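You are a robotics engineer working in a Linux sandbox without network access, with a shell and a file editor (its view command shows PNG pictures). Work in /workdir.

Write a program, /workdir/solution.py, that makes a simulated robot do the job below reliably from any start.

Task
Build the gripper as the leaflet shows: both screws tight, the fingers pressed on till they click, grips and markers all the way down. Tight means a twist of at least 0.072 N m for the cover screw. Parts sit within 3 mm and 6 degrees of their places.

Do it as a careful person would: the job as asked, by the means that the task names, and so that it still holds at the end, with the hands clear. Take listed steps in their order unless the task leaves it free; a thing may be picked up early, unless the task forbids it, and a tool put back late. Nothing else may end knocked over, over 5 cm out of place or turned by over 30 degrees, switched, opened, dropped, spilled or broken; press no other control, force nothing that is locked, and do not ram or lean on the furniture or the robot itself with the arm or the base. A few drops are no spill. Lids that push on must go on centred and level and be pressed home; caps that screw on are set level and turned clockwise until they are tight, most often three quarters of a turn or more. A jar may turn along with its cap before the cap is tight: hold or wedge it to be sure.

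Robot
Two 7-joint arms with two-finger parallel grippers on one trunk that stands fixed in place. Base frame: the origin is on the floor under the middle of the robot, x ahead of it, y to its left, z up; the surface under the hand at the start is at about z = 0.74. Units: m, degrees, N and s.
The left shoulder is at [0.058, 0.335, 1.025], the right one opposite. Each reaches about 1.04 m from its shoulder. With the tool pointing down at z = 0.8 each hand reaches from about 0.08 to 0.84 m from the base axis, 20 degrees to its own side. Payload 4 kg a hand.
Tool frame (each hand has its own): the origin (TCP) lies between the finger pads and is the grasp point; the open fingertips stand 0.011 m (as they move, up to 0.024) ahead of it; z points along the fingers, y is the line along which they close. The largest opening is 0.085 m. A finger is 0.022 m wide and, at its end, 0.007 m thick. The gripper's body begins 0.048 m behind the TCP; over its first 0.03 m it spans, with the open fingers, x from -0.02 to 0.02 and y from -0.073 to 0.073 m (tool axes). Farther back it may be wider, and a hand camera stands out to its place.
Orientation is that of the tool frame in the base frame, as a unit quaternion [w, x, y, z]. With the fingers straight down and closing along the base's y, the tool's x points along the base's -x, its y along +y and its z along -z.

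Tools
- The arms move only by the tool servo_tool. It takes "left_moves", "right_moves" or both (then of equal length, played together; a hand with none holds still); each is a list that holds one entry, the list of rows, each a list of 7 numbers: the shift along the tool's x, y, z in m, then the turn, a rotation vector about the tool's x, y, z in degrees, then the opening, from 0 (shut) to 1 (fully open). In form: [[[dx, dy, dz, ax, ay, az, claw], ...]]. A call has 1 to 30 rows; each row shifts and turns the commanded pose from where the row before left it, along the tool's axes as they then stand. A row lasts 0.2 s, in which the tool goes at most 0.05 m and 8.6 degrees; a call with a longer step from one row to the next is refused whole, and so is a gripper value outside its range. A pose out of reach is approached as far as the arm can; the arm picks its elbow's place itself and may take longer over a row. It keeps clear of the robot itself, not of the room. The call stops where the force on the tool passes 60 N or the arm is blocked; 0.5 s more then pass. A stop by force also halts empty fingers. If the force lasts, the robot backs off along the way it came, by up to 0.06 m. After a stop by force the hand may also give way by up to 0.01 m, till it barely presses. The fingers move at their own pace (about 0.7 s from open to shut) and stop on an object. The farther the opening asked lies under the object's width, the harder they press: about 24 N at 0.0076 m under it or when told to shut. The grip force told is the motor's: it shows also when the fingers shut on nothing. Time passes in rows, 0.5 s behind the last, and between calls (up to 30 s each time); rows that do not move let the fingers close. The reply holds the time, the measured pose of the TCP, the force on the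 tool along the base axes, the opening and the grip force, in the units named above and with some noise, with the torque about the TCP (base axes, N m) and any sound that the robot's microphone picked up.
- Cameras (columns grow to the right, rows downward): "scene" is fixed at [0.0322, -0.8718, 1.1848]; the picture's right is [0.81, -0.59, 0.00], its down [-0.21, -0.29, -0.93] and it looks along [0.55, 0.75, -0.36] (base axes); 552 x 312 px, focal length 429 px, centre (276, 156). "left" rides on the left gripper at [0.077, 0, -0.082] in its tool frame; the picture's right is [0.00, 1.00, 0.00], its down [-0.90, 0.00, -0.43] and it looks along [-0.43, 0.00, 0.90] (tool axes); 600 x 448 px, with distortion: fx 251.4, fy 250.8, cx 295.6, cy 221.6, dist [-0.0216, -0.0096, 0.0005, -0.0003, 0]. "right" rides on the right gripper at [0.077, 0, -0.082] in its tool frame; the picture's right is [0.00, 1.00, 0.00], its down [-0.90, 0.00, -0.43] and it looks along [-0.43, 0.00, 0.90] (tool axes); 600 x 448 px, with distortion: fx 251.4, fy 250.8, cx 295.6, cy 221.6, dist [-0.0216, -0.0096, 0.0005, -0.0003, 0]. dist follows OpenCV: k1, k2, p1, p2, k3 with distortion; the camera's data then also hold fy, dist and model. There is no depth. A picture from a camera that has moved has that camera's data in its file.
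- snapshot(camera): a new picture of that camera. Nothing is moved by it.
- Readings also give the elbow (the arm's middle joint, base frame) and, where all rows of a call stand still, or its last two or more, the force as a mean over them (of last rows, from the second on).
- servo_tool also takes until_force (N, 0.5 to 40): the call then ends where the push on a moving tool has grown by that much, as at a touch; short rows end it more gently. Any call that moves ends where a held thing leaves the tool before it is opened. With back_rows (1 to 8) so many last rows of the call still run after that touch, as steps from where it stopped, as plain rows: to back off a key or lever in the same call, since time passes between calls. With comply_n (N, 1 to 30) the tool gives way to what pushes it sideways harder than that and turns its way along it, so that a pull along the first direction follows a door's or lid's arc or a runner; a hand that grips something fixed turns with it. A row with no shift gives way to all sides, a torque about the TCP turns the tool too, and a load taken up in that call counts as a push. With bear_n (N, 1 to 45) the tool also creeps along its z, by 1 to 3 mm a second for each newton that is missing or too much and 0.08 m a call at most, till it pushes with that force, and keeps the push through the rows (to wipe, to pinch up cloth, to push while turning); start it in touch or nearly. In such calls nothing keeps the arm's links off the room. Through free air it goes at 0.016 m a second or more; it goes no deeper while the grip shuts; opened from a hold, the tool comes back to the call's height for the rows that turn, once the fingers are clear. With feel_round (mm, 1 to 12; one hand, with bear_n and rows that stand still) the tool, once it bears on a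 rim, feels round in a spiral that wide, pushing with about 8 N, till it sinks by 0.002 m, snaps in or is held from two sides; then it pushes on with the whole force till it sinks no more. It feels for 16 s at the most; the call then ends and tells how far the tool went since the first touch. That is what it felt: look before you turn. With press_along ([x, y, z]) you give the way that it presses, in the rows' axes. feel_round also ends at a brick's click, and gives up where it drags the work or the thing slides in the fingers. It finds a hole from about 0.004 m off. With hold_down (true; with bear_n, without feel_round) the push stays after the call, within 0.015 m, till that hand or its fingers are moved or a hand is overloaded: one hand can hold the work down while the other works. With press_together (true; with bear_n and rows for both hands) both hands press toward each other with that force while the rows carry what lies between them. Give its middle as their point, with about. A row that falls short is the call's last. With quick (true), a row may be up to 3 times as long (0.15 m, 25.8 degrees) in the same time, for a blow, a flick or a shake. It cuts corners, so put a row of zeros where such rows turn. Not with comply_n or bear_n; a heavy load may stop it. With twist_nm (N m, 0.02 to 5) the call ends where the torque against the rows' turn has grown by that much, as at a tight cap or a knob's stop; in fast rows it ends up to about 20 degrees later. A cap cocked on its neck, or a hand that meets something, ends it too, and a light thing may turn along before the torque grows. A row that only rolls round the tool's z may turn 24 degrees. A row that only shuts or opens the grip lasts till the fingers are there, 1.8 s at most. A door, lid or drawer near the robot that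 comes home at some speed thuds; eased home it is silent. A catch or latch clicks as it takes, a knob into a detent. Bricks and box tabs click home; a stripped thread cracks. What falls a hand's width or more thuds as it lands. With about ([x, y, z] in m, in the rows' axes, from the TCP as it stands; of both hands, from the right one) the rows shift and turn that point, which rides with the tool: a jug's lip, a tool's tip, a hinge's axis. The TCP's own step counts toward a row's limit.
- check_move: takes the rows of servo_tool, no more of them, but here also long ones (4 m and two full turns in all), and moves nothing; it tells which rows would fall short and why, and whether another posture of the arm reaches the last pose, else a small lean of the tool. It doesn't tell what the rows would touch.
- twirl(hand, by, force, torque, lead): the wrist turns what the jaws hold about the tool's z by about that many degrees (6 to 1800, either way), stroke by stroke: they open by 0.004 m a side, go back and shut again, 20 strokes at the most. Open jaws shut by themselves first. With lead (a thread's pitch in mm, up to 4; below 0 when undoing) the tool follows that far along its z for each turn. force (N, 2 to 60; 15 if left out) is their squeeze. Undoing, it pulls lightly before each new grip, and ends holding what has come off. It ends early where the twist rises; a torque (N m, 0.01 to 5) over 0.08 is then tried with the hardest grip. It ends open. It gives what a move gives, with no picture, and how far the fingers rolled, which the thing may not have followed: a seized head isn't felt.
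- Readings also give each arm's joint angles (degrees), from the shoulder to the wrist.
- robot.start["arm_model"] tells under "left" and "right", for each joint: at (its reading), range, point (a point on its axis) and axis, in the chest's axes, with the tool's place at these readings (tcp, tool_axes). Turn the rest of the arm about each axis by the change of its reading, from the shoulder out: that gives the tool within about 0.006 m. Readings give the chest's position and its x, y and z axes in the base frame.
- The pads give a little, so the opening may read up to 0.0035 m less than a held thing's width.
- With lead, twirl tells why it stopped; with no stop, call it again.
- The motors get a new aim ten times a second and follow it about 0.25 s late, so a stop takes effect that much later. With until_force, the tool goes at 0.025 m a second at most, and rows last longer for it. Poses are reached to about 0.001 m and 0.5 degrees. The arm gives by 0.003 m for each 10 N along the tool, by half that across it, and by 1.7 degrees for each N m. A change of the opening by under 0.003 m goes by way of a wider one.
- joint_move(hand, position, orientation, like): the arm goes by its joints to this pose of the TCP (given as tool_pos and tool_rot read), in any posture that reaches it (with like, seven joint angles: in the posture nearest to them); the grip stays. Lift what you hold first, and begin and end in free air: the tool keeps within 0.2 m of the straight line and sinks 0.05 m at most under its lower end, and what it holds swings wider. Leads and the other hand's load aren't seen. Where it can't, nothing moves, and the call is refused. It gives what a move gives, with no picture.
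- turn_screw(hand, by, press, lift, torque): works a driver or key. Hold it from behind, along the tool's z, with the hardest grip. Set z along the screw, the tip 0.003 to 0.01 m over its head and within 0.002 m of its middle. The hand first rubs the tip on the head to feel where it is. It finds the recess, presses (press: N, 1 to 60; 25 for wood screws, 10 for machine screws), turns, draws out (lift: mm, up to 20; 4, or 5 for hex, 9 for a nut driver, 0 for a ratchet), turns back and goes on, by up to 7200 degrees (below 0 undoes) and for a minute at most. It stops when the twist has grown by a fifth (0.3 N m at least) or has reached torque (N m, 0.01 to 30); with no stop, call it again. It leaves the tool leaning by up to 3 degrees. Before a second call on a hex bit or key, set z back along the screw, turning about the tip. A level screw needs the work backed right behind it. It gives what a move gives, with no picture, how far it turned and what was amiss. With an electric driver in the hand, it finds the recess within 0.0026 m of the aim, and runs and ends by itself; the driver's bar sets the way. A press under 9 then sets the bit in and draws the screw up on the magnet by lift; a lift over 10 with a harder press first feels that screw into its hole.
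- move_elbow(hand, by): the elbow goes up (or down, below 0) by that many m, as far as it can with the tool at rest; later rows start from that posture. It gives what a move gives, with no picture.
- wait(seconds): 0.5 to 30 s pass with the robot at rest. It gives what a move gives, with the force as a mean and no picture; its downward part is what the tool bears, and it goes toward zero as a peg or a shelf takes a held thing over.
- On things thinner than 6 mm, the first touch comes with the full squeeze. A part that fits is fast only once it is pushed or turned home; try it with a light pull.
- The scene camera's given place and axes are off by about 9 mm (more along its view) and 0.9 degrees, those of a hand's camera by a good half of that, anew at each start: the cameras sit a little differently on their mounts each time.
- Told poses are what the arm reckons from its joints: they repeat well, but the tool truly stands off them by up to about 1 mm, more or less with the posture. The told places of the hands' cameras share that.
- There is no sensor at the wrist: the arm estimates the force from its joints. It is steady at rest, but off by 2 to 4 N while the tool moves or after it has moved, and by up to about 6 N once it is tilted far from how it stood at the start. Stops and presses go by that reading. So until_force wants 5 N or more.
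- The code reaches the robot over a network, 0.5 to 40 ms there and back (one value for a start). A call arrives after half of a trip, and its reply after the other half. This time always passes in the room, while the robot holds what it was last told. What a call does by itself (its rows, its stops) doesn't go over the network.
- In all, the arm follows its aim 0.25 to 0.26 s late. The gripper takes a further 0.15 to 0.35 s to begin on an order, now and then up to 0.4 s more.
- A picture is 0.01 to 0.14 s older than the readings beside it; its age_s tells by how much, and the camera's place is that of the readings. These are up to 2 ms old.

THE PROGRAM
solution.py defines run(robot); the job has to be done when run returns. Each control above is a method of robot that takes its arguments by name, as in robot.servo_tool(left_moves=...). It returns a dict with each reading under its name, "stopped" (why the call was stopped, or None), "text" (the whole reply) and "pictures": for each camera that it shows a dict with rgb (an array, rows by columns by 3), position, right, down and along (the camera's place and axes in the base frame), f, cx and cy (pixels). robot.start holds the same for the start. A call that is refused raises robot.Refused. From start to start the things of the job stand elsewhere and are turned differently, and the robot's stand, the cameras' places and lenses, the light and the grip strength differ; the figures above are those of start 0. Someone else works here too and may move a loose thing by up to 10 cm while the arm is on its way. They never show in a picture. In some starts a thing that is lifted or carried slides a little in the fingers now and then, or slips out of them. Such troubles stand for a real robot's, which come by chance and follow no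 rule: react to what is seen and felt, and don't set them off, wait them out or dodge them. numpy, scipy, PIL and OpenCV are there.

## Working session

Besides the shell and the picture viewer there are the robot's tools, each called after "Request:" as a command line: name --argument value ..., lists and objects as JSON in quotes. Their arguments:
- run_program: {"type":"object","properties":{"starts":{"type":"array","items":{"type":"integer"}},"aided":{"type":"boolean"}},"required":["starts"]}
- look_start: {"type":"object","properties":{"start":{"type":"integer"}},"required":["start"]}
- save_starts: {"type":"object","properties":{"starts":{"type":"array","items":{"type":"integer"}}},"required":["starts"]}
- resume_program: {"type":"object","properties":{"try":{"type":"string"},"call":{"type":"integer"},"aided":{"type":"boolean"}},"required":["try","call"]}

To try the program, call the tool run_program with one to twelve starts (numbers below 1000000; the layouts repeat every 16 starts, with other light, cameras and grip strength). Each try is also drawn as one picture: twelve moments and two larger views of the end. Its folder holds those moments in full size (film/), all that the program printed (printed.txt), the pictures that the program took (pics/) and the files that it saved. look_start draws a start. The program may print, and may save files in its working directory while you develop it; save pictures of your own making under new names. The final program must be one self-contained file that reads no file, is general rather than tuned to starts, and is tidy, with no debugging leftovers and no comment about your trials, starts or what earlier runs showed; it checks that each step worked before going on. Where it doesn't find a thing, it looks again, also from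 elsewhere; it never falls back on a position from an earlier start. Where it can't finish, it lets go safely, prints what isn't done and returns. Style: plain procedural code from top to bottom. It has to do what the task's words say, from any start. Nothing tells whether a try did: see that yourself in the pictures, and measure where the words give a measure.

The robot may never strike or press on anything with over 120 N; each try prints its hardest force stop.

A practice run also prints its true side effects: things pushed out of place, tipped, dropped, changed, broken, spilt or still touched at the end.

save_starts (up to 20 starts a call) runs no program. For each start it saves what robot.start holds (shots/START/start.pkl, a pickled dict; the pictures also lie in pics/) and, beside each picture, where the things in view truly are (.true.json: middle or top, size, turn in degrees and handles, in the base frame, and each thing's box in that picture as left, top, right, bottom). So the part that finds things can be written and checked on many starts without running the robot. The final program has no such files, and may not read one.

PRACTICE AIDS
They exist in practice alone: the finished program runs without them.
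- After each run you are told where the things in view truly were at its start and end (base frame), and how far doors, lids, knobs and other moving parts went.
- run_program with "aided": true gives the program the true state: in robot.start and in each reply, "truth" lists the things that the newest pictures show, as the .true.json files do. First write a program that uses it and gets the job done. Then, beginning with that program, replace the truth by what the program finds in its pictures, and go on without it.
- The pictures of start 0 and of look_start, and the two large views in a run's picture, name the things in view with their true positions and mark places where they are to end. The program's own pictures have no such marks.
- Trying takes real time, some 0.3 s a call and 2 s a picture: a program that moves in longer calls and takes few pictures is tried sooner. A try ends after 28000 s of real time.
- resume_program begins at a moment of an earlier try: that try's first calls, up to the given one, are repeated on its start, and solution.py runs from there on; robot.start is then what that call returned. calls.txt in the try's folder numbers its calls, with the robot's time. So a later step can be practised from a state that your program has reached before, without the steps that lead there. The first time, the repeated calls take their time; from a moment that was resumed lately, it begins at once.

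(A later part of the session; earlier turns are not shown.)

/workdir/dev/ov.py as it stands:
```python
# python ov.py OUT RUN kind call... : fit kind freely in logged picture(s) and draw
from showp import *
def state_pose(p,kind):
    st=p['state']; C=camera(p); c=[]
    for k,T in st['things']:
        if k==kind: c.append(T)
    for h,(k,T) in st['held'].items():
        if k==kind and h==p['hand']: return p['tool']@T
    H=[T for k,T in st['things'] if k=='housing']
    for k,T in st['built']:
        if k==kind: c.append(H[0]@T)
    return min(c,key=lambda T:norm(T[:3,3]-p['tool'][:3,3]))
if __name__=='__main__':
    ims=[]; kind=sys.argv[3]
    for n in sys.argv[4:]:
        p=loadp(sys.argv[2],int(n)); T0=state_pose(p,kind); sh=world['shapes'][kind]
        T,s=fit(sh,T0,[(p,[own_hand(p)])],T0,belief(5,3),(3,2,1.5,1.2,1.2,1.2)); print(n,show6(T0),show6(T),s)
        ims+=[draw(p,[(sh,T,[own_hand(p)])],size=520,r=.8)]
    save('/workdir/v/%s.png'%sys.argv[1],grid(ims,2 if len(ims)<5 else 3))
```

```bash
cd /workdir; cat src/d_vision.py src/f_plan.py
```

```text
# ---------------------------------------------------------------- seeing

def look(hand):
    picture = dict(world["robot"].snapshot(camera=hand)["pictures"][hand])
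    picture.update(hand=hand, opening=width(hand), load=world["held"][hand], tool=told_camera(picture) @ inv(world["told_mount"][hand]))
    return picture


def camera(picture):
    return picture["tool"] @ world["mount"][picture["hand"]]


def pixels(picture, seen):
    """Where points, given in the camera's axes, fall in the picture."""
    x, y = (seen[..., k] / seen[..., 2].clip(min=0.01) for k in (0, 1))
    k1, k2, p1, p2, k3 = picture.get("dist", [0] * 5)
    r2 = np.minimum(x * x + y * y, 3)
    scale = 1 + k1 * r2 + k2 * r2 ** 2 + k3 * r2 ** 3
    u, v = x * scale + 2 * p1 * x * y + p2 * (r2 + 2 * x * x), y * scale + p1 * (r2 + 2 * y * y) + 2 * p2 * x * y
    return np.stack([picture["f"] * u + picture["cx"], picture.get("fy", picture["f"]) * v + picture["cy"]], -1) - 0.5


def project(picture, points):
    return pixels(picture, moved(inv(camera(picture)), points))


def rays(picture, uv):
    """The lines of sight of these pixels, in the camera's axes."""
    lens = np.array([[picture["f"], 0, picture["cx"]], [0, picture.get("fy", picture["f"]), picture["cy"]], [0, 0, 1]])
    xy = cv2.undistortPoints(np.reshape(uv, (-1, 1, 2)) + 0.5, lens, np.array(picture.get("dist", [0.0] * 5)))[:, 0]
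    return np.c_[xy, np.ones(len(xy))]


def on_level(picture, uv, z):
    """The points at height z that these pixels show."""
    C = camera(picture)
    sight = rays(picture, uv) @ C[:3, :3].T
    return C[:3, 3] + sight * ((z - C[2, 3]) / sight[:, 2].clip(max=-0.05))[:, None]


def in_frame(picture, uv, border=4):
    return ((uv > border) & (uv < np.array(picture["rgb"].shape[1::-1]) - 1 - border)).all(-1)


def smooth(picture):
    if "smooth" not in picture:
        picture["smooth"] = cv2.GaussianBlur(picture["rgb"].astype(np.float32), (0, 0), 0.6)
    return picture["smooth"]


def sample(image, uv):
    uv = uv.astype(np.float32)
    return cv2.remap(image, uv[..., 0], uv[..., 1], cv2.INTER_CUBIC, borderMode=cv2.BORDER_REPLICATE)


def own_hand(picture):
    """The hand as something that hides the view: its hull and pose."""
    if "hull" not in picture:
        picture["hull"] = hull_of(hand_solids(picture["opening"], grown=0.8)[:-1])
    return picture["hull"], picture["tool"]


def edges_in_view(picture, shape, T, screens=()):
    """Indices of the shape's edge points that the picture shows. Screens are (hull, pose) pairs that may hide them."""
    C = camera(picture)
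    eye = moved(inv(T), C[:3, 3])
    sight = eye - shape["points"]
    outline = (np.sum(sight * shape["face"], 1) > 0) != (np.sum(sight * shape["mate"], 1) > 0)
    k = np.flatnonzero((outline | ~shape["rounded"]) & in_frame(picture, project(picture, moved(T, shape["points"]))))
    for hull, S in [(shape["hull"], T), *screens]:
        if len(k):
            k = k[~hidden(hull, moved(inv(S) @ T, shape["skin"][k]), moved(inv(S), C[:3, 3]))]
    return k


def edge_offsets(picture, uv, across, reach):
    """For each point, how far across its edge the picture's nearest clear edge lies, and how strong that is."""
    s = np.arange(-reach - 1.5, reach + 1.51, 0.25)
    line = uv[:, None] + across[:, None] * s[:, None]
    profile = sum(sample(smooth(picture), line + across[:, None, ::-1] * [k, -k]) for k in (-1, 0, 1)) / 3
    slope, s = norm(profile[:, 4:] - profile[:, :-4]) / (profile[:, 2:-2].mean(2) / 255 + 0.25), s[2:-2]
    peak = (slope[:, 2:-2] >= slope[:, 1:-3]) & (slope[:, 2:-2] >= slope[:, 3:-1])
    merit = peak * np.sqrt(slope[:, 2:-2]) * np.exp(-0.5 * (s[2:-2] / (0.7 * reach)) ** 2)
    k, row = merit.argmax(1) + 2, np.arange(len(uv))
    a, b, c = slope[row, k - 2], slope[row, k], slope[row, k + 2]
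    return s[k] + np.clip(0.25 * (a - c) / np.minimum(a - 2 * b + c, -1e-6), -0.25, 0.25), b * (merit.max(1) > 0)


def evidence(picture, shape, T, k, reach):
    """What the picture says about a small motion of the shape in its own axes: normal equations and edge support.

    Bright areas bloom into their darker neighbours; how far they do is fitted along with the motion."""
    if len(k) < 4:
        return np.zeros((6, 6)), np.zeros(6), np.zeros(0)
    M, points = inv(camera(picture)) @ T, shape["points"][k]
    uv = pixels(picture, moved(M, points))
    rates = np.stack([pixels(picture, moved(M, points + 1e-5 * axis)) - uv for axis in np.eye(3)], 1) / 1e-5
    along = np.sum(rates * shape["along"][k][:, :, None], 1)
    across = unit(along)[:, ::-1] * [1, -1]
    offset, strength = edge_offsets(picture, uv, across, reach)
    gain = np.sum(rates * across[:, None], 2)
    sides = sample(smooth(picture), uv[:, None] + across[:, None] * (offset[:, None] + [-2, 2])[..., None]).mean(2).clip(min=1)
    bloom = np.c_[np.diff(sides) / sides.sum(1, keepdims=True), np.diff(np.clip((sides - 205) / 40, 0, 1))]
    jacobian = np.c_[gain, np.cross(points, gain), bloom]
    clear = np.clip((strength - 5) / 15, 0, 1)
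    weight = clear * np.clip(norm(along) * MM / 2, 0, 1) / (1 + (offset / (0.3 * reach)) ** 2) / 0.6 ** 2
    H, b = jacobian.T @ (jacobian * weight[:, None]), jacobian.T @ (weight * offset)
    share = H[:6, 6:] @ np.linalg.inv(H[6:, 6:] + np.eye(2))
    return H[:6, :6] - share @ H[6:, :6], b[:6] - share @ b[6:], clear * (np.abs(offset) < 0.8)


def adjoint(T):
    """Takes a small motion from a pose's own axes into those that the pose is given in."""
    rot, A = T[:3, :3], np.zeros((6, 6))
    A[:3, :3] = A[3:, 3:] = rot
    A[:3, 3:] = np.cross(T[:3, 3], rot.T).T
    return A


def belief(mm, degrees, axes=np.eye(4)):
    """The information matrix of a pose that is known to within so many mm and degrees along given axes."""
    A = adjoint(inv(axes))
    return A.T @ np.diag(1 / np.r_[np.broadcast_to(mm, 3) * MM, np.radians(np.broadcast_to(degrees, 3))] ** 2) @ A


def loosened(H, b, slack):
    """Normal equations after allowing for an error that all their measurements share."""
    gain = np.eye(6) - H @ np.linalg.inv(H + slack)
    return gain @ H, gain @ b


def fit(shape, T, views, expected, sureness, reaches=(3, 2, 1.5, 1.2)):
    """Fits a shape's pose to (picture, screens) views and an expected pose. Returns it and the share of edges found."""
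    for n, reach in enumerate(reaches):
        if n % 2 == 0:
            shown = [edges_in_view(picture, shape, T, screens) for picture, screens in views]
        H, b, support = sureness.copy(), sureness @ untwist(inv(T) @ expected), []
        for (picture, _), k in zip(views, shown):
            more_H, more_b, found = evidence(picture, shape, T, k, reach)
            more_H, more_b = loosened(more_H, more_b, belief(0.12, 0.2))
            H, b, support = H + more_H, b + more_b, [*support, *found]
        T = T @ twist(np.linalg.solve(H, b))
    return T, np.sum(support) / (len(support) + 5)


def edge_maps(picture):
    """For eight directions, how clearly an edge runs across that direction at or beside each pixel."""
    if "edges" not in picture:
        image = smooth(picture)
        du, dv = (cv2.Sobel(image, cv2.CV_32F, k, 1 - k) / 8 / (image.mean(2, keepdims=True) / 255 + 0.25) for k in (1, 0))
        slopes = np.array([norm(du * np.cos(a) + dv * np.sin(a)) for a in np.arange(8, dtype=np.float32) * np.pi / 8])
        clear = np.clip(slopes - 1.3 * np.roll(slopes, 4, 0) - 2, 0, None)
        picture["edges"] = np.array([cv2.GaussianBlur(cv2.dilate(c / (c + 12), np.ones((3, 3))), (0, 0), 0.8) for c in clear])
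    return picture["edges"]


def slide(picture, shape, T, screens, span):
    """Slides a shape's edges over the picture, by up to span pixels. Returns the best match and its shift in pixels."""
    k = edges_in_view(picture, shape, T, screens)
    if len(k) < 8:
        return 0.0, np.zeros(2)
    k = k[::1 + len(k) // 150]
    uv = project(picture, moved(T, shape["points"][k]))
    along = project(picture, moved(T, shape["points"][k] + 1e-4 * shape["along"][k])) - uv
    direction = np.round(np.arctan2(along[:, 0], -along[:, 1]) * 8 / np.pi).astype(int) % 8
    maps, steps = edge_maps(picture), np.arange(-span, span + 1)
    u, v = (np.clip(np.round(uv[:, [n]]).astype(int) + steps, 0, maps.shape[2 - n] - 1) for n in (0, 1))
    match = maps[direction[:, None, None], v[:, :, None], u[:, None, :]].sum(0) / (len(k) + 5)
    return match.max(), steps[list(np.unravel_index(match.argmax(), match.shape))][::-1]


def calibrate(hand, pictures):
    """Finds where a hand's camera really sits, from its open pads in the mean of several pictures."""
    told = world["mount"][hand] = world["told_mount"][hand]
    mean = {key: pictures[0][key] for key in ("f", "fy", "cx", "cy", "dist", "hand") if key in pictures[0]}
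    mean.update(rgb=np.mean([picture["rgb"] for picture in pictures], 0), tool=np.eye(4))
    opening = pictures[0]["opening"]
    pads, linkage, sight = pads_shape(opening), hull_of(hand_solids(opening, 0.5)[2:-1]), moved(inv(told), [0, 0, 0])
    results = []
    for depth in np.arange(-12, 13, 3) * MM:
        T = shift(*told[:3, :3] @ unit(sight) * depth)
        step = slide(mean, pads, T, [(linkage, T)], 28)[1]
        T = shift(*told[:3, :2] @ step * (sight[2] + depth) / mean["f"]) @ T
        for reaches in ((4, 3, 2), (2, 1.5, 1.2, 1.2)):
            T, support = fit(pads, T, [(mean, [(linkage, T)])], np.eye(4), belief(6, 0.35, told), reaches)
        results.append((support, T))
    support, T = max(results, key=lambda result: result[0])
    if support < 0.55:
        raise Trouble("the " + hand + " camera does not show the fingers clearly")
    world["mount"][hand] = inv(T) @ told
    return support
# ---------------------------------------------------------------- planning grasps and places

# Where the pads may pinch a part, in mm: the point, the hand's turn about the part's z, and the width there.
# The first list is for fitting the part; the second serves only to move it, turn it over or hold it still.
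PINCHES = dict(
    housing=([(x, 0, 26, 0, 58) for x in (32, -32)], [(x, 0, 46, 0, 58) for x in (52, -52)]),
    servo=([(0, 0, 23, 0, 22)], [(0, 0, 18, 90, 40)]),
    pinion=([(0, 0, 5, 90, 23.3)], []),
    rack=([(0, 0, 26.5, yaw, 9.1) for yaw in (90, 270)],
          [(0, 0, 26.5, yaw, 9.1) for yaw in (0, 180)] + [(25, -14.05, 5, yaw, 9.7) for yaw in (0, 180)]),
    cover=([(0, 0, 4.9, 0, 58)], [(x, 0, 4.9, 0, 58) for x in (25, -25)]),
    screw=([(0, 0, 20, 0, 8.9)], []),
    finger=([(1, 0, 20, yaw, 17) for yaw in (0, 180)], [(2.23, 0, 44, yaw, 8.1) for yaw in (90, 270)]),
    grip=([(0, 0, 12, 0, 20), (0, 0, 12, 90, 16)], []),
    marker=([(x, 0, 12, yaw, 18) for x in (0, -3, 3) for yaw in (0, 180)], [(0, 0, 10, yaw, 18) for yaw in (90, 270)]))


def alike(kind):
    """The turns after which a part is the same again; the bar on a marker leaves none."""
    turns = 1 if kind == "marker" else KINDS[kind][1]
    return [turn("z", 360 * k / turns) for k in range(turns)]


def cheapest(options):
    return min(options, key=lambda option: option[0], default=(np.inf, None))


def clearance(T, opening, *but):
    """The least distance between a hand at a pose and the known things."""
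    return min([0.03] + [gap(hand_shape(opening), inv(thing["pose"]) @ T, shape(thing)) - 3 * MM * (thing["kind"] == "leaflet")
                         for thing in apart(world["things"], *but) if norm(middle(thing) - T[:3, 3]) < 0.45])


def crowding(room, wanted=0.008):
    return np.inf if room < 0.4 * MM else 3 * max(0.0, 1 - room / wanted) ** 2


def cruise():
    """A height of the TCP at which the hand and its load pass over all the parts."""
    tops = [moved(thing["pose"], shape(thing)["corners"])[:, 2].max() for thing in world["things"] if thing["kind"] in PINCHES]
    return max([world["table"] + 0.055] + tops) + 0.07


def in_reach(hand, T):
    return norm((T @ shift(z=-0.31))[:3, 3] - shoulder(hand)) < 0.73


def effort(hand, T):
    return route(hand, T, cruise())[0] if in_reach(hand, T) else np.inf


def holds(thing, pinches, tilts, rests):
    """The (cost, tool pose in the part's axes, width) of each grasp that stays off the table in all these rests."""
    found = []
    for x, y, z, yaw, wide in pinches:
        hand = hand_shape((wide + 2) * MM)
        margin = np.where(hand["corners"][:, 2] > -0.02, 1.7, 8) * MM
        for tilt in tilts:
            for depth, aside in sorted(itertools.product((6, 4.5, 3, 2), (0, 4, -4, 8, -8)), key=lambda o: abs(o[1]) / 3 - o[0]):
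                G = tool_down(np.array([x, y, z]) * MM, yaw, tilt) @ shift(aside * MM, 0, depth * MM - fingertip(wide * MM))
                fits = [S @ G for S in alike(thing["kind"]) if all(
                    lean(rest @ S @ G, DOWN) < 62 and (moved(rest @ S @ G, hand["corners"])[:, 2] > margin).all() for rest in rests)]
                if fits and gap(hand, G, shape(thing)) > 0.4 * MM:
                    found += [(abs(tilt) / 25 + abs(aside) / 10 + (6 - depth) / 5, H, wide * MM) for H in fits]
                    break
    return found


def plan_grasp(thing, grasps, onward):
    """The cost and the (hand, grasp, width, opening) of the best way to take a thing; onward rates what comes after."""
    options = []
    for cost, G, wide in grasps:
        T = thing["pose"] @ G
        hands = [hand for hand in HANDS if in_reach(hand, T)]
        if hands:
            more, opening = cheapest((crowding(min(clearance(T, wide + extra, thing), clearance(T @ shift(z=-0.04), wide + extra, thing),
                                                   2 * gap(hand_shape(wide + extra), G, shape(thing)) + 2 * MM)) + (0.022 - extra) * 60,
                                      min(wide + extra, FULL_WIDTH)) for extra in (0.022, 0.012, 0.006))
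            options += [(cost + more, cost + more + angle(world["aim"][hand], T) / 340, hand, G, wide, opening) for hand in hands]
    best, rated = (np.inf, None), 0
    for cost, least, hand, G, wide, opening in sorted(options, key=lambda option: option[1]):
        if least >= best[0] or rated >= 10:
            break
        cost += effort(hand, thing["pose"] @ G @ shift(z=-0.065)) + 0.2 * effort(hand, thing["pose"] @ G)
        cost += onward(hand, G, wide) if cost < best[0] else 0
        best, rated = cheapest([best, (cost, (hand, G, wide, opening))]), rated + (best[0] < np.inf)
    return best


def plan_seat(hand, kind, G, wide, seat, depth):
    """The cost of the best way round to fit a part that is held so, that turn, and how far over its seat the hand must stop."""
    work, options = housing(), []
    for S in alike(kind):
        eye = (seat @ S @ shift(z=depth + 0.008) @ G @ world["mount"][hand])[:3, 3]
        blind = hidden(shape(work)["hull"], moved(seat, [[0, 0, depth + MM]]), eye)[0]
        room, short = cheapest((crowding(clearance(work["pose"] @ seat @ S @ shift(z=short) @ G, wide + 0.008), 0.004) + short * 400, short)
                               for short in ((0, 3 * MM, 6.5 * MM) if kind == "screw" else (0,)))
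        T = work["pose"] @ seat @ S @ shift(z=depth) @ G
        options.append((room + 4 * blind + angle(world["aim"][hand], T) / 340, T, S, short))
    best, rated = (np.inf, None, None), 0
    for cost, T, S, short in sorted(options, key=lambda option: option[0]):
        if cost < best[0] and rated < 4:
            best, rated = cheapest([best, (cost + effort(hand, T), S, short)]), rated + (best[0] < np.inf)
    return best


def map_ground(pictures):
    """Notes how far each spot of the table is from a mat's edge or from something unknown."""
    grid = table_grid(*BENCH, world["table"], CELL)
    cells, tint, count = grid.reshape(-1, 3), np.zeros((grid[..., 0].size, 3)), np.zeros(grid[..., 0].size)
    for picture in pictures:
        plain = np.flatnonzero(np.subtract(*showing([(picture, colour_map(picture))], cells, -1)) < 0)
        colour = np.log(smooth(picture)[tuple(np.round(project(picture, cells[plain])).astype(int).T[::-1])] + 1)
        tint[plain] += colour - colour.mean(1, keepdims=True)
        count[plain] += 1
    unknown = (count == 0).reshape(grid.shape[:2])
    nearest = ndimage.distance_transform_edt(unknown, return_distances=False, return_indices=True)
    tint = ndimage.median_filter((tint / np.maximum(count, 1)[:, None]).reshape(grid.shape)[tuple(nearest)], (5, 5, 1))
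    edge = norm(ndimage.maximum_filter(tint, (3, 3, 1)) - ndimage.minimum_filter(tint, (3, 3, 1))) > 0.09
    strange = ndimage.binary_opening(unknown, np.ones((3, 3))) & (room_map() > 0.03)
    world["flat"] = ndimage.distance_transform_edt(~(edge | strange), CELL)


def cell_of(points):
    return np.round((points[..., :2] - BENCH[0]) / CELL).astype(int)


def room_map(*but):
    """How far each spot of the table is from the known things."""
    free = np.ones(table_grid(*BENCH, 0, CELL).shape[:2], np.uint8)
    for thing in apart(world["things"], *but):
        cv2.fillConvexPoly(free, cv2.convexHull(cell_of(moved(thing["pose"], shape(thing)["corners"]))[:, ::-1].astype(np.int32)), 0)
    return ndimage.distance_transform_edt(free, CELL)


def site_costs(spots, footprint, *but):
    """How ill each spot suits a thing with this footprint: it should be flat, roomy and handy for both arms."""
    rows, columns = np.moveaxis(cell_of(spots[:, None] + footprint), -1, 0)
    flat, room = (field[rows.clip(0, field.shape[0] - 1), columns.clip(0, field.shape[1] - 1)].min(1)
                  for field in (world["flat"], room_map(*but)))
    stretch = np.max([norm((spots - shoulder(hand))[:, :2]) for hand in HANDS], 0)
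    return (8 * (1 - flat / 0.016).clip(min=0) + 10 * (1 - room / 0.065).clip(min=0) ** 2 + 20 * (room < 0.015)
            + 250 * (stretch - 0.48).clip(min=0) ** 2 + 300 * (0.39 - spots[:, 0]).clip(min=0) ** 2)


def best_site(footprint, *but):
    spots = table_grid((0.33, -0.35), (0.66, 0.35), world["table"], 0.01).reshape(-1, 3)
    costs = site_costs(spots, footprint, *but)
    return costs.min(), spots[costs.argmin()]
```

```bash
cd /workdir; cat src/e_find.py; cat dev/h_base.py dev/h_res.py dev/lg.sh dev/vb.py; ls runs; ls runs/041*
```

```text
# ---------------------------------------------------------------- finding things on the table

# hue from and to, saturation from and to, brightness (as a share of the ground's) from and to
COLOURS = dict(dark=(0, 360, 0, 0.35, 0, 0.62), pale=(0, 360, 0, 0.26, 0.36, 9), blue=(205, 232, 0.45, 1, 0, 9),
               purple=(240, 310, 0.18, 1, 0, 9), orange=(12, 34, 0.5, 1, 0, 9), brass=(34, 70, 0.42, 1, 0, 9),
               wood=(25, 46, 0.28, 0.6, 0.6, 9), red=(-25, 14, 0.3, 1, 0, 9))
UNSEEN = -1

# how many there are, in how many ways round each looks the same, and its colours; the largest come first
KINDS = dict(leaflet=(1, 1, "blue"), housing=(1, 2, "dark"), cover=(1, 2, "blue"), screwdriver=(1, 1, "dark red"),
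             block=(1, 2, "wood"), servo=(1, 2, "purple pale"), finger=(2, 1, "orange"), pinion=(1, 14, "brass dark"),
             grip=(2, 2, "dark"), rack=(2, 1, "pale"), marker=(2, 4, "pale dark"), screw=(2, 12, "pale dark"))


def shape(thing):
    return world["shapes"][thing["kind"]]


def housing():
    return next(thing for thing in world["things"] if thing["kind"] == "housing")


def middle(thing):
    corners = shape(thing)["corners"]
    return moved(thing["pose"], (corners.min(0) + corners.max(0)) / 2)


def apart(things, *but):
    return [thing for thing in things if not any(thing is one for one in but)]


def screens(picture, spot, *but):
    """What can hide a spot in a picture: the hand, what it holds, and the things near by."""
    found = [own_hand(picture)]
    if picture["load"] and apart([picture["load"]], *but):
        found.append((shape(picture["load"])["hull"], picture["tool"] @ picture["load"]["in_hand"]))
    return found + [(shape(thing)["hull"], thing["pose"]) for thing in apart(world["things"], *but)
                    if norm(middle(thing) - spot) < 0.07 + np.abs(shape(thing)["corners"]).max()]


def dot(radius):
    return cv2.getStructuringElement(cv2.MORPH_ELLIPSE, (2 * radius + 1, 2 * radius + 1))


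def covered(picture, hull, T):
    """The pixels in which a hull hides what lies beyond it."""
    rows, columns = picture["rgb"].shape[:2]
    uv = np.stack(np.meshgrid(np.arange(1.5, columns, 4), np.arange(1.5, rows, 4)), -1)
    M = inv(T) @ camera(picture)
    mask = hidden(hull, moved(M, rays(picture, uv) * 0.3), M[:3, 3]).reshape(uv.shape[:2]).astype(np.uint8)
    return cv2.dilate(cv2.resize(mask, (columns, rows), interpolation=cv2.INTER_NEAREST), dot(5)) > 0


def colour_map(picture):
    """For each pixel: 0 on wide plain ground, UNSEEN behind the hand, else a bit for each of the COLOURS that fits."""
    if "colours" not in picture:
        image, hand = cv2.GaussianBlur(picture["rgb"].astype(np.float32), (0, 0), 1.0), covered(picture, *own_hand(picture))
        du, dv = (cv2.Sobel(image, cv2.CV_32F, k, 1 - k) / 8 for k in (1, 0))
        slope = np.sqrt((du ** 2 + dv ** 2).sum(2)) / (image.mean(2) / 255 + 0.25)
        calm = ((slope < max(5.0, 2.8 * np.median(slope[~hand]))) & ~hand).astype(np.uint8)
        count, patch, stats, _ = cv2.connectedComponentsWithStats(cv2.morphologyEx(calm, cv2.MORPH_OPEN, dot(5)), connectivity=4)
        tint = np.array([np.bincount(patch.ravel(), image[..., k].ravel(), count) for k in range(3)]).T / stats[:, 4:] + 1
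        area, light = stats[:, 4] * (np.arange(count) > 0), np.percentile(image[~hand].max(1), 65)
        hue, strength, _ = cv2.cvtColor(tint[None].astype(np.float32), cv2.COLOR_RGB2HSV)[0].T
        wide = (area > 5000) & (strength < np.where(hue < 60, 0.3, 0.46)) & (tint.max(1) > 0.58 * light)
        ground = wide | (area > 250) & (np.abs(np.log(tint[:, None] / tint[wide])).max(2) < 0.1).any(1)
        hue, strength, bright = cv2.split(cv2.cvtColor(smooth(picture), cv2.COLOR_RGB2HSV))
        bits = np.full(hue.shape, 1 << len(COLOURS), np.int16)
        for k, (h0, h1, s0, s1, b0, b1) in enumerate(COLOURS.values()):
            bits[((hue - h0) % 360 <= h1 - h0) & (strength >= s0) & (strength <= s1) & (bright >= b0 * light) & (bright <= b1 * light)] |= 1 << k
        bits[ground[patch]] = 0
        bits[hand] = UNSEEN
        picture["colours"] = bits
    return picture["colours"]


def silhouette(picture, things):
    blot = np.zeros(picture["rgb"].shape[:2], np.uint8)
    for thing in things:
        view = inv(camera(picture)) @ thing["pose"]
        for solid in shape(thing)["solids"]:
            if np.ptp(solid, axis=0).max() > 0.15:
                solid = np.linspace(solid[:, None], solid, 12).reshape(-1, 3)
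            seen = moved(view, solid)
            seen = seen[norm(seen[:, :2]) < 1.7 * seen[:, 2]]
            if len(seen) > 2:
                cv2.fillConvexPoly(blot, cv2.convexHull(np.round(pixels(picture, seen)).astype(np.int32)), 1)
    return blot


def unexplained(picture):
    """The colour map without the things that are known."""
    return np.where(cv2.dilate(silhouette(picture, world["things"]), dot(3)) > 0, UNSEEN, colour_map(picture))


def standing_free(thing, maps):
    """The share of plain ground in a band round a thing."""
    band = [0]
    for picture, colours in maps:
        blot, size = silhouette(picture, [thing]), int(picture["f"] * 0.01 / norm(camera(picture)[:3, 3] - middle(thing))) + 3
        band += list(colours[(cv2.dilate(blot, dot(size + 4)) > cv2.dilate(blot, dot(size))) & (colours != UNSEEN)] == 0)
    return np.mean(band)


def showing(maps, points, bits):
    """For each point, in how many of the (picture, colour map) pairs it shows one of these colours, and how many show it."""
    yes, seen = np.zeros(len(points)), np.zeros(len(points))
    for picture, colours in maps:
        near = np.flatnonzero(norm(points - camera(picture)[:3, 3]) < 0.5)
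        uv = project(picture, points[near])
        inside = in_frame(picture, uv, 1)
        found = colours[tuple(np.round(uv[inside]).astype(int).T[::-1])]
        seen[near[inside]] += found != UNSEEN
        yes[near[inside]] += (found != UNSEEN) & (found & bits > 0)
    return yes, seen


def table_grid(low, high, z, step=0.002):
    return np.stack(np.meshgrid(np.arange(low[0], high[0], step), np.arange(low[1], high[1], step), [z], indexing="ij"), -1)[:, :, 0]


def best_views(maps, spot, most=4):
    """The pictures that show a spot best."""
    clear = [picture for picture, _ in maps if showing([(picture, colour_map(picture))], spot[None], 0)[1][0]]
    return sorted(clear, key=lambda picture: norm(camera(picture)[:3, 3] - spot))[:most]


def edge_match(pictures, model, T, shifts):
    """How well a shape's edges match the pictures at each of several shifts from a pose."""
    total, count = np.zeros(len(shifts)), 8
    for picture in pictures:
        k = edges_in_view(picture, model, T, [own_hand(picture)])
        points = moved(T, model["points"][k])
        along = project(picture, points + 1e-4 * model["along"][k] @ T[:3, :3].T) - project(picture, points)
        direction = np.round(np.arctan2(along[:, 0], -along[:, 1]) * 8 / np.pi).astype(int) % 8
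        maps, uv = edge_maps(picture), np.round(project(picture, points + shifts[:, None])).astype(int)
        total += maps[direction, uv[..., 1].clip(0, maps.shape[1] - 1), uv[..., 0].clip(0, maps.shape[2] - 1)].sum(1)
        count += len(k)
    return total / count


def guesses(kind, rest, maps, low, high):
    """Poses, with their rating, at which a kind of thing resting in one way fits the pictures' colours and edges."""
    model, (_, turns, colours) = world["shapes"][kind], KINDS[kind]
    bits = [1 << list(COLOURS).index(colour) for colour in colours.split()]
    probes, found = moved(rest, model["probes"]), []
    cells = table_grid(low, high, world["table"] + probes[0, 2]).reshape(-1, 3)
    yes, seen = showing(maps, cells, sum(bits))
    cells = cells[(yes > 0.7 * seen) & (seen >= min(2, (len(maps) + 1) // 2))]
    cells = cells[np.max([showing(maps, cells + step, bits[0])[0] for step in np.r_[np.eye(3), -np.eye(3)] * 0.006], 0) > 0]
    sparse = only(model, slice(None, None, 1 + len(model["points"]) // 220))
    span = 360 / turns if lean(rest) < 1 else 360
    reach = min(0.08, norm((moved(rest, model["corners"]) - probes[0])[:, :2]).max())
    for yaw in np.linspace(0, span, int(np.ceil(np.radians(span) * reach / 0.0035)), endpoint=False):
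        spots, misses, spokes = cells, np.zeros(len(cells)), moved(turn("z", yaw), probes - probes[0])
        for spoke in spokes[1:]:
            yes, seen = showing(maps, spots + spoke, sum(bits))
            misses = misses + 1 - (yes + 0.3) / (seen + 0.5) / 0.95
            spots, misses = spots[misses < 2.6], misses[misses < 2.6]
        tiles = np.unique(np.round(spots / 0.06), axis=0, return_inverse=True)[1].ravel()
        for tile in np.unique(tiles):
            group = spots[tiles == tile]
            T = shift(*group.mean(0)) @ turn("z", yaw) @ shift(*-probes[0]) @ rest
            match = edge_match(best_views(maps, group.mean(0)), sparse, T, group - group.mean(0)) - 0.04 * misses[tiles == tile]
            found.append((match.max(), shift(*group[match.argmax()] - group.mean(0)) @ T))
    return found


def rests_of(kind):
    """The poses in which a thing can rest on the table, upright first."""
    model, rests = world["shapes"][kind], [np.eye(4)]
    corners = model["corners"]
    inner = np.stack(np.meshgrid(*np.linspace(corners.min(0), corners.max(0), 25).T), -1).reshape(-1, 3)
    centre, faces = inner[distance(model["hull"], inner) < 0].mean(0), spatial.ConvexHull(corners).equations
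    for face in sorted(faces, key=lambda face: abs(face[1]) - face[:3] @ centre - face[3]):
        rest = pose(Rotation.align_vectors([-UP], [face[:3]])[0].as_matrix(), -face[3] * UP)
        foot = centre - face[:3] * (face[:3] @ centre + face[3])
        sides = faces[faces[:, :3] @ face[:3] < 0.9999]
        stable = ((sides[:, :3] @ foot + sides[:, 3]) / norm(np.cross(sides[:, :3], face[:3])).clip(min=1e-6)).max() < -0.04 * norm(foot - centre)
        turns = KINDS[kind][1]
        if stable and all(np.degrees(np.arccos(np.clip((rest @ turn("z", 360 * k / turns))[2, :3] @ one[2, :3], -1, 1))) > 16
                          for one in rests for k in range(turns)):
            rests.append(rest)
    return rests


def level(thing, T):
    """The pose that a thing would have if it rested level on the table."""
    rest = thing["rest"]
    at = T @ inv(rest)
    return shift(at[0, 3], at[1, 3], world["table"]) @ turn("z", heading(at)) @ rest


def measure(thing, pictures, start=None, reaches=(3, 2, 1.5, 1.2)):
    """Fits the pose of a thing on the table to pictures; returns the pose and the share of its edges found."""
    T = thing["pose"] if start is None else start
    views = [(picture, screens(picture, T[:3, 3], thing)) for picture in pictures]
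    return fit(shape(thing), T, views, level(thing, T), belief([20, 20, 1.2], [1.5, 1.5, 20], inv(thing["rest"])), reaches)


def find(kind, pictures, low, high, rests=(np.eye(4),)):
    """New things of a kind within a patch of the table, the likeliest first."""
    maps = [(picture, unexplained(picture)) for picture in pictures]
    options = [(match, T, rest) for rest in rests for match, T in guesses(kind, rest, maps, low, high)]
    tried, found = [], []
    for match, T, rest in sorted(options, key=lambda option: -option[0]):
        near = [S for S in tried if norm(T[:3, 3] - S[:3, 3]) < 0.03]
        if len(tried) < 14 and len(near) < 4 and all(norm(T[:3, 3] - S[:3, 3]) > 0.004 or angle(S, T) > 25 for S in near):
            tried.append(T)
            thing = dict(kind=kind, pose=T, rest=rest)
            views = best_views(maps, moved(T, shape(thing)["probes"][0]))
            thing["pose"], support = measure(thing, views)
            free = 1 if kind == "leaflet" else standing_free(thing, [pair for pair in maps if any(pair[0] is one for one in views)])
            thing["rating"] = (match + support) / 2 * min(1, 0.4 + free)
            found.append(thing)
    distinct = []
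    for thing in sorted(found, key=lambda thing: -thing["rating"]):
        if all(distance(shape(one)["hull"], moved(inv(one["pose"]) @ thing["pose"], shape(thing)["probes"])).min() > 0.004 for one in distinct):
            distinct.append(thing)
    return distinct
import pickle,sys,time,os,traceback,resource
NAMES={'gripper housing':'housing','servo':'servo','pinion':'pinion','jaw rack':'rack','slotted cover':'cover','finger grip':'grip','finger marker':'marker','cover screw':'screw','gripper finger':'finger'}
CALLS=[0]; TRUTH={}; LOGF=open('log.txt','a'); NOTE=[]
def out(*a): print(CALLS[0],*a,file=LOGF,flush=True)
def f6(T): return ' '.join('%.2f'%v for v in np.r_[T[:3,3]*1e3,Rotation.from_matrix(T[:3,:3]).as_rotvec(degrees=True)])
def say(tag,*a):
    if a and isinstance(a[0],dict):
        thing,T,sup=a[:3]; F=a[3] if len(a)>3 else None
        d=inv(thing['pose'])@T if F is None else inv(F)@T@inv(thing['pose'])@F
        if F is not None: d[:3,3]=(inv(F)@T)[:3,3]-(inv(F)@thing['pose'])[:3,3]
        out(tag,thing['kind'],'sup %.2f'%sup,'d',f6(d),'| at',f6(T if F is None else inv(F)@T))
    elif tag in('entry','down','felt','pressed'):
        hand,seat=a; out(tag,f6(inv(housing()['pose']@seat)@tool(hand)@world['held'][hand]['in_hand']),'F',world['reading'][hand+'_contact_force'])
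    elif tag=='TROUBLE':
        out(tag,a[0],'@',' '.join(f.name for f in traceback.extract_tb(sys.exc_info()[2]))); NOTE.append('%d %s'%(CALLS[0],a[0]))
    else: out(tag,*[np.round(v,4) if isinstance(v,(float,np.ndarray)) else v for v in a])
class Spy:
    def __init__(s,robot): s.robot=robot; s.start=robot.start; s.Refused=robot.Refused
    def __getattr__(s,name):
        def call(**kw):
            r=getattr(s.robot,name)(**kw); CALLS[0]+=1
            if 'truth' in r: TRUTH['now']=r['truth']
            for l in r.get('text','').split('\n'):
                if l and not l.startswith(('left_','right_','t:','chest','truth','stopped: None','left joints allow','right joints allow')) and name!='snapshot': out('   >',l[:250])
            return r
        return call
_look=look
def look(hand):
    p=_look(hand); os.makedirs('p',exist_ok=True)
    st=dict(things=[(t['kind'],t['pose']) for t in world['things']],built=[(t['kind'],t['seat']) for t in world['built']],held={h:(t['kind'],t['in_hand']) for h,t in world['held'].items() if t},mount=dict(world['mount']),table=world['table'])
    pickle.dump(dict(p,state=st,truth=TRUTH.get('now')),open('p/%04d.pkl'%CALLS[0],'wb')); return p
def checkpoint(tag):
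    pickle.dump({k:v for k,v in world.items() if k not in ('robot','shapes')}|{'calls':CALLS[0],'results':RESULTS},open('ck_%04d.pkl'%CALLS[0],'wb'))
    out('=========',tag,'t',world['reading']['t'],'cpu %.0f'%time.process_time(),'MB',resource.getrusage(0).ru_maxrss//1024)
_insist=insist
RESULTS=[]; SKIP=[]
def insist(step,*args,**kw):
    if SKIP: RESULTS.append(SKIP.pop(0)); return RESULTS[-1]
    checkpoint(step.__name__+' '+(args[0] if args and isinstance(args[0],str) else ''))
    RESULTS.append(_insist(step,*args,**kw)); return RESULTS[-1]
def restore(robot,path):
    world.update(pickle.load(open(path,'rb'))); CALLS[0]=world.pop('calls'); SKIP[:]=world.pop('results',world['built']); world['robot']=robot
    world['shapes']=make_shapes(); world['shapes']['shell']=world['shapes']['housing']; rebuild()
_run=run
def run(robot):
    try: _run(Spy(robot))
    except Exception: out(traceback.format_exc()); print(traceback.format_exc()[-600:])
    out('END t',world['reading']['t'],'cpu %.0f'%time.process_time())
    print('built',len(world['built']),'calls',CALLS[0],'t %.0f'%world['reading']['t'],'troubles',len(NOTE),NOTE[:3])
RES=open('/workdir/dev/res.txt').read().strip()
def setup(robot): restore(robot,RES)
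def survey(): pass
#!/bin/bash
# lg.sh RUN FROM TO [filter]
awk -v a=$2 -v b=$3 '$1>=a && $1<=b' /workdir/runs/$1*/log.txt | sed -e 's/the force on the tool changed by as much as was asked.*/FORCE/' -e 's/np.float64//g; s/array//g' | grep -Ev "${4:-^$}" | cut -c1-${5:-170}
# python vb.py OUT RUN kind[:index] half call... : zoom on a built (or held/loose) part as the state had it, edges drawn; plain copy beside
from ov import *
def load_state(run,n):
    p=loadp(run,n); st=p['state']; world['table']=st['table']; world['shapes']=make_shapes(); world['shapes']['shell']=world['shapes']['housing']
    world['things']=[dict(kind=k,pose=T,rest=np.eye(4)) for k,T in st['things']]; world['built']=[dict(kind=k,seat=T,root=i) for i,(k,T) in enumerate(st['built'])]
    world['held']={h:None for h in HANDS}; rebuild(); return p
if __name__=='__main__':
    ims=[]; kind,_,idx=sys.argv[3].partition(':'); half=float(sys.argv[4])
    for n in sys.argv[5:]:
        p=load_state(sys.argv[2],int(n))
        if idx:
            part=[b for b in world['built'] if b['kind']==kind][int(idx)]; T=housing()['pose']@part['seat']
            scr=screens(p,T[:3,3],housing())+[(assembled(apart(world['built'],part))['hull'],housing()['pose'])]
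        else: T=state_pose(p,kind); scr=[own_hand(p)]
        sh=world['shapes'][kind]; c=project(p,moved(T,[0,0,sh['corners'][:,2].max()*.75]))
        ims+=[draw(p,[(sh,T,scr)],half=half,c=c,size=400,r=.8),draw(p,[(sh,shift(9,9,9),scr)],half=half,c=c,size=400)]
    save('/workdir/v/%s.png'%sys.argv[1],grid(ims,4))
002_start0
003_start0
004_start0
005_start0
006_start0
007_start0
008_start0
009_start0
009_start1
009_start2
009_start3
010_start10
010_start11
010_start12
010_start13
010_start14
010_start15
010_start4
010_start5
010_start6
010_start7
010_start8
010_start9
011_start4
012_start4
013_start4
014_start4
015_start4
016_start4
017_start4
018_start4
019_start4
020_start1
020_start4
021_start1
021_start4
022_start1
023_start1
024_start1
025_start1
026_start1
027_start1
028_start1
029_start1
030_start1
031_start0
031_start2
031_start3
031_start5
031_start6
031_start7
032_start1
033_start1
034_start1
035_start1
036_start1
037_start1
038_start1
039_start1
040_start1
041_start0
041_start2
041_start3
041_start4
runs/041_start0:
calls.txt
ck_0026.pkl
ck_0076.pkl
ck_0105.pkl
ck_0136.pkl
ck_0185.pkl
ck_0212.pkl
ck_0258.pkl
ck_0303.pkl
ck_0495.pkl
ck_0581.pkl
ck_0614.pkl
ck_0647.pkl
ck_0694.pkl
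ck_0723.pkl
ck_0765.pkl
film
film.png
log.txt
p
pics
printed.txt
solution.py

runs/041_start2:
calls.txt
ck_0027.pkl
ck_0084.pkl
ck_0117.pkl
ck_0150.pkl
ck_0181.pkl
ck_0213.pkl
ck_0258.pkl
ck_0304.pkl
ck_0444.pkl
ck_0521.pkl
ck_0550.pkl
film
film.png
log.txt
p
pics
printed.txt
solution.py

runs/041_start3:
calls.txt
ck_0026.pkl
ck_0078.pkl
ck_0109.pkl
ck_0135.pkl
ck_0162.pkl
ck_0191.pkl
ck_0221.pkl
ck_0258.pkl
ck_0328.pkl
ck_0398.pkl
ck_0488.pkl
ck_0530.pkl
ck_0573.pkl
ck_0615.pkl
ck_0653.pkl
film
film.png
log.txt
p
pics
printed.txt
solution.py

runs/041_start4:
calls.txt
ck_0027.pkl
ck_0077.pkl
ck_0108.pkl
ck_0159.pkl
ck_0195.pkl
ck_0224.pkl
ck_0328.pkl
film
film.png
log.txt
p
pics
printed.txt
solution.py
```

```bash
cd /workdir; for s in 0 2 3 4; do echo "== $s"; grep -E "=====|TROUBLE|END|tight|touch" runs/041_start$s/log.txt | cut -c1-150; done
```

```text
== 0
26 ========= add servo t 29.2 cpu 87 MB 292
76 ========= add pinion t 127.5 cpu 90 MB 292
105 ========= add rack t 163.2 cpu 92 MB 292
136 ========= add rack t 198.1 cpu 94 MB 292
185 ========= add cover t 272.3 cpu 99 MB 292
212 ========= add screw t 310.4 cpu 102 MB 292
258 ========= add screw t 366.5 cpu 111 MB 292
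297    > the right tool went since the first touch: [-0.0015, -0.0019, -0.01]
303 ========= screw_down  t 432.3 cpu 119 MB 298
321 touch -0.003
321 TROUBLE the fingers do not get round the screw's head @ insist screw_down
345 touch 0.0002
417 TROUBLE the screw does not come down on the cover @ insist screw_down
440 touch -0.0001
488 tight 7 False
495 ========= screw_down  t 990.4 cpu 147 MB 300
513 touch -0.0002
573 tight 8 False
581 ========= add finger t 1237.4 cpu 155 MB 300
614 ========= add finger t 1284.6 cpu 159 MB 317
647 ========= add grip t 1330.0 cpu 164 MB 334
687    > the left tool went since the first touch: [-0.0011, 0.0, -0.0159]
694 ========= add grip t 1392.4 cpu 174 MB 342
723 ========= add marker t 1437.3 cpu 181 MB 349
725 TROUBLE the marker needs another grasp @ insist add fetch pick grasp
729 TROUBLE the marker needs another grasp @ insist add fetch pick grasp
765 ========= add marker t 1501.6 cpu 190 MB 356
797 END t 1552.1 cpu 197
== 2
27 ========= add servo t 30.4 cpu 70 MB 287
84 ========= add pinion t 134.9 cpu 73 MB 287
117 ========= add rack t 170.2 cpu 75 MB 287
150 ========= add rack t 208.8 cpu 77 MB 287
181 ========= add cover t 243.5 cpu 79 MB 287
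213 ========= add screw t 286.0 cpu 82 MB 287
258 ========= add screw t 344.3 cpu 93 MB 287
298    > the left tool went since the first touch: [-0.0008, 0.0045, -0.0039]
304 ========= screw_down  t 410.4 cpu 100 MB 287
322 touch -0.0072
322 TROUBLE the fingers do not get round the screw's head @ insist screw_down
345 touch -0.0089
345 TROUBLE the fingers do not get round the screw's head @ insist screw_down
368 touch -0.0011
437 tight 10 False
444 ========= screw_down  t 742.3 cpu 128 MB 287
462 touch 0.0001
514 tight 8 False
521 ========= add finger t 970.1 cpu 134 MB 287
550 ========= add finger t 1011.8 cpu 139 MB 303
591    > the right tool went since the first touch: [-0.0013, 0.0037, -0.0146]
605 TROUBLE the finger does not sit right @ insist add
640    > the right tool went since the first touch: [-0.0016, 0.0023, -0.0144]
654 TROUBLE the finger does not sit right @ insist add
693    > the right tool went since the first touch: [-0.0011, 0.0027, -0.014]
707 TROUBLE the finger does not sit right @ insist add
749    > the right tool went since the first touch: [0.0033, -0.0017, 0.0]
764    > the right tool went since the first touch: [-0.003, 0.0037, -0.0139]
771 TROUBLE the finger does not sit right @ insist add
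775 TROUBLE the finger is not where it was @ insist add fetch pick grasp confirm
840 TROUBLE no finger is to be seen @ insist add fetch search
898 TROUBLE no finger is to be seen @ insist add fetch search
955 END t 1642.8 cpu 219
== 3
26 ========= add servo t 31.1 cpu 74 MB 292
78 ========= add pinion t 131.2 cpu 77 MB 292
109 ========= add rack t 163.7 cpu 79 MB 292
135 ========= add rack t 193.5 cpu 81 MB 292
162 ========= add cover t 226.2 cpu 83 MB 292
191 ========= add screw t 267.0 cpu 86 MB 292
221 ========= add screw t 306.0 cpu 94 MB 292
258 ========= screw_down  t 355.2 cpu 99 MB 292
277 touch -0.0001
321 tight 8 True
328 ========= screw_down  t 572.7 cpu 107 MB 292
346 touch -0.0004
391 tight 8 True
398 ========= add finger t 802.1 cpu 116 MB 292
432    > the left tool went since the first touch: [-0.0021, 0.0017, -0.0135]
447    > the left tool went since the first touch: [0.0001, 0.0017, -0.0121]
449 TROUBLE the finger does not go in @ insist add
488 ========= add finger t 934.2 cpu 130 MB 292
523    > the left tool went since the first touch: [-0.0004, 0.0002, -0.0116]
530 ========= add grip t 997.9 cpu 140 MB 303
566    > the left tool went since the first touch: [-0.003, 0.0031, -0.0173]
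573 ========= add grip t 1067.2 cpu 151 MB 311
608    > the left tool went since the first touch: [-0.0016, 0.0007, -0.0163]
615 ========= add marker t 1128.5 cpu 162 MB 318
619 TROUBLE the marker is not where it was @ insist add fetch pick grasp confirm
653 ========= add marker t 1180.6 cpu 168 MB 325
733 END t 1328.8 cpu 202
== 4
27 ========= add servo t 30.9 cpu 70 MB 287
77 ========= add pinion t 124.1 cpu 73 MB 287
108 ========= add rack t 157.5 cpu 75 MB 287
122 TROUBLE the fingers did not close on the rack @ insist add fetch pick grasp shut_on
126 TROUBLE the rack is not where it was @ insist add fetch pick grasp confirm
159 ========= add rack t 223.7 cpu 78 MB 287
195 ========= add cover t 292.0 cpu 93 MB 287
224 ========= add screw t 333.3 cpu 96 MB 287
276 TROUBLE the screw does not sit right @ insist add
280 TROUBLE the screw is not where it was @ insist add fetch pick grasp confirm
322    > the left tool went since the first touch: [0.0024, -0.0001, -0.0029]
328 ========= add screw t 482.8 cpu 116 MB 287
378 TROUBLE the fingers cannot get at the screw @ insist add fetch shift_aside
380 TROUBLE the fingers cannot get at the screw @ insist add fetch shift_aside
382 TROUBLE the fingers cannot get at the screw @ insist add fetch shift_aside
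384 TROUBLE the fingers cannot get at the screw @ insist add fetch shift_aside
384 TROUBLE the fingers cannot get at the screw @ insist add fetch shift_aside
384 TROUBLE the fingers cannot get at the screw @ insist add fetch shift_aside
384 TROUBLE the fingers cannot get at the screw @ insist add fetch shift_aside
385 END t 616.6 cpu 157
```

```bash
cd /workdir; sed -n 1,5p runs/041_start3/calls.txt | cut -c1-200; sed -n 78,112p runs/041_start3/calls.txt | cut -c1-130; echo; sed -n 258,330p runs/041_start3/calls.txt | cut -c1-110
```

```text
1 3.6 s servo_tool
2 5.6 s servo_tool
3 5.6 s snapshot
4 7.2 s servo_tool
5 7.3 s snapshot
78 131.2 s snapshot
79 133.6 s servo_tool
80 133.7 s snapshot
81 134.7 s servo_tool
82 137.8 s servo_tool
83 137.8 s snapshot
84 138.8 s servo_tool
85 139.7 s servo_tool
86 140.7 s servo_tool
87 141.6 s servo_tool
88 142.5 s servo_tool
89 143.5 s servo_tool
90 144.8 s servo_tool
91 145.9 s servo_tool
92 147.5 s servo_tool
93 147.5 s snapshot
94 148.7 s servo_tool
95 149.8 s servo_tool
96 149.8 s snapshot
97 150.9 s servo_tool
98 151.9 s servo_tool
99 152.8 s servo_tool
100 153.7 s servo_tool
101 154.7 s servo_tool
102 155.6 s servo_tool
103 158.7 s servo_tool
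104 160.5 s servo_tool
105 161.6 s servo_tool
106 162.6 s servo_tool
107 162.6 s snapshot
108 163.7 s servo_tool
109 163.7 s snapshot
110 166.4 s servo_tool
111 166.4 s snapshot
112 167.5 s servo_tool

258 355.3 s snapshot
259 358.8 s servo_tool
260 360.6 s move_elbow
261 365.1 s servo_tool
262 365.1 s snapshot
263 369.2 s servo_tool
264 369.2 s snapshot
265 374.1 s servo_tool
266 375.6 s servo_tool
267 376.5 s servo_tool
268 376.6 s snapshot
269 379.3 s servo_tool
270 379.3 s snapshot
271 380.9 s servo_tool
272 381.8 s servo_tool
273 382.8 s servo_tool
274 383.7 s servo_tool
275 384.6 s servo_tool
276 385.6 s servo_tool
277 388.2 s servo_tool
278 389.1 s servo_tool
279 399.6 s servo_tool
280 400.5 s servo_tool
281 401.4 s servo_tool
282 412.3 s servo_tool
283 413.2 s servo_tool
284 423.9 s servo_tool
285 424.9 s servo_tool
286 425.8 s servo_tool
287 426.7 s servo_tool
288 427.7 s servo_tool
289 428.6 s servo_tool
290 440.1 s servo_tool
291 441.0 s servo_tool
292 452.1 s servo_tool
293 453.0 s servo_tool
294 464.1 s servo_tool
295 465.0 s servo_tool
296 466.0 s servo_tool
297 466.9 s servo_tool
298 467.8 s servo_tool
299 478.7 s servo_tool
300 479.6 s servo_tool
301 480.6 s servo_tool
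302 481.5 s servo_tool
303 492.6 s servo_tool
304 493.7 s servo_tool
305 499.7 s twirl
306 502.3 s servo_tool
307 503.2 s servo_tool
308 504.1 s servo_tool
309 515.2 s servo_tool
310 516.3 s servo_tool
311 528.8 s twirl
312 529.9 s servo_tool
313 530.9 s servo_tool
314 531.8 s servo_tool
315 532.7 s servo_tool
316 533.7 s servo_tool
317 534.6 s servo_tool
318 545.4 s servo_tool
319 546.6 s servo_tool
320 560.3 s twirl
321 562.0 s servo_tool
322 563.6 s servo_tool
323 563.6 s snapshot
324 565.0 s servo_tool
325 566.3 s servo_tool
326 570.2 s servo_tool
327 571.6 s servo_tool
328 572.7 s servo_tool
329 576.2 s servo_tool
330 581.3 s servo_tool
```

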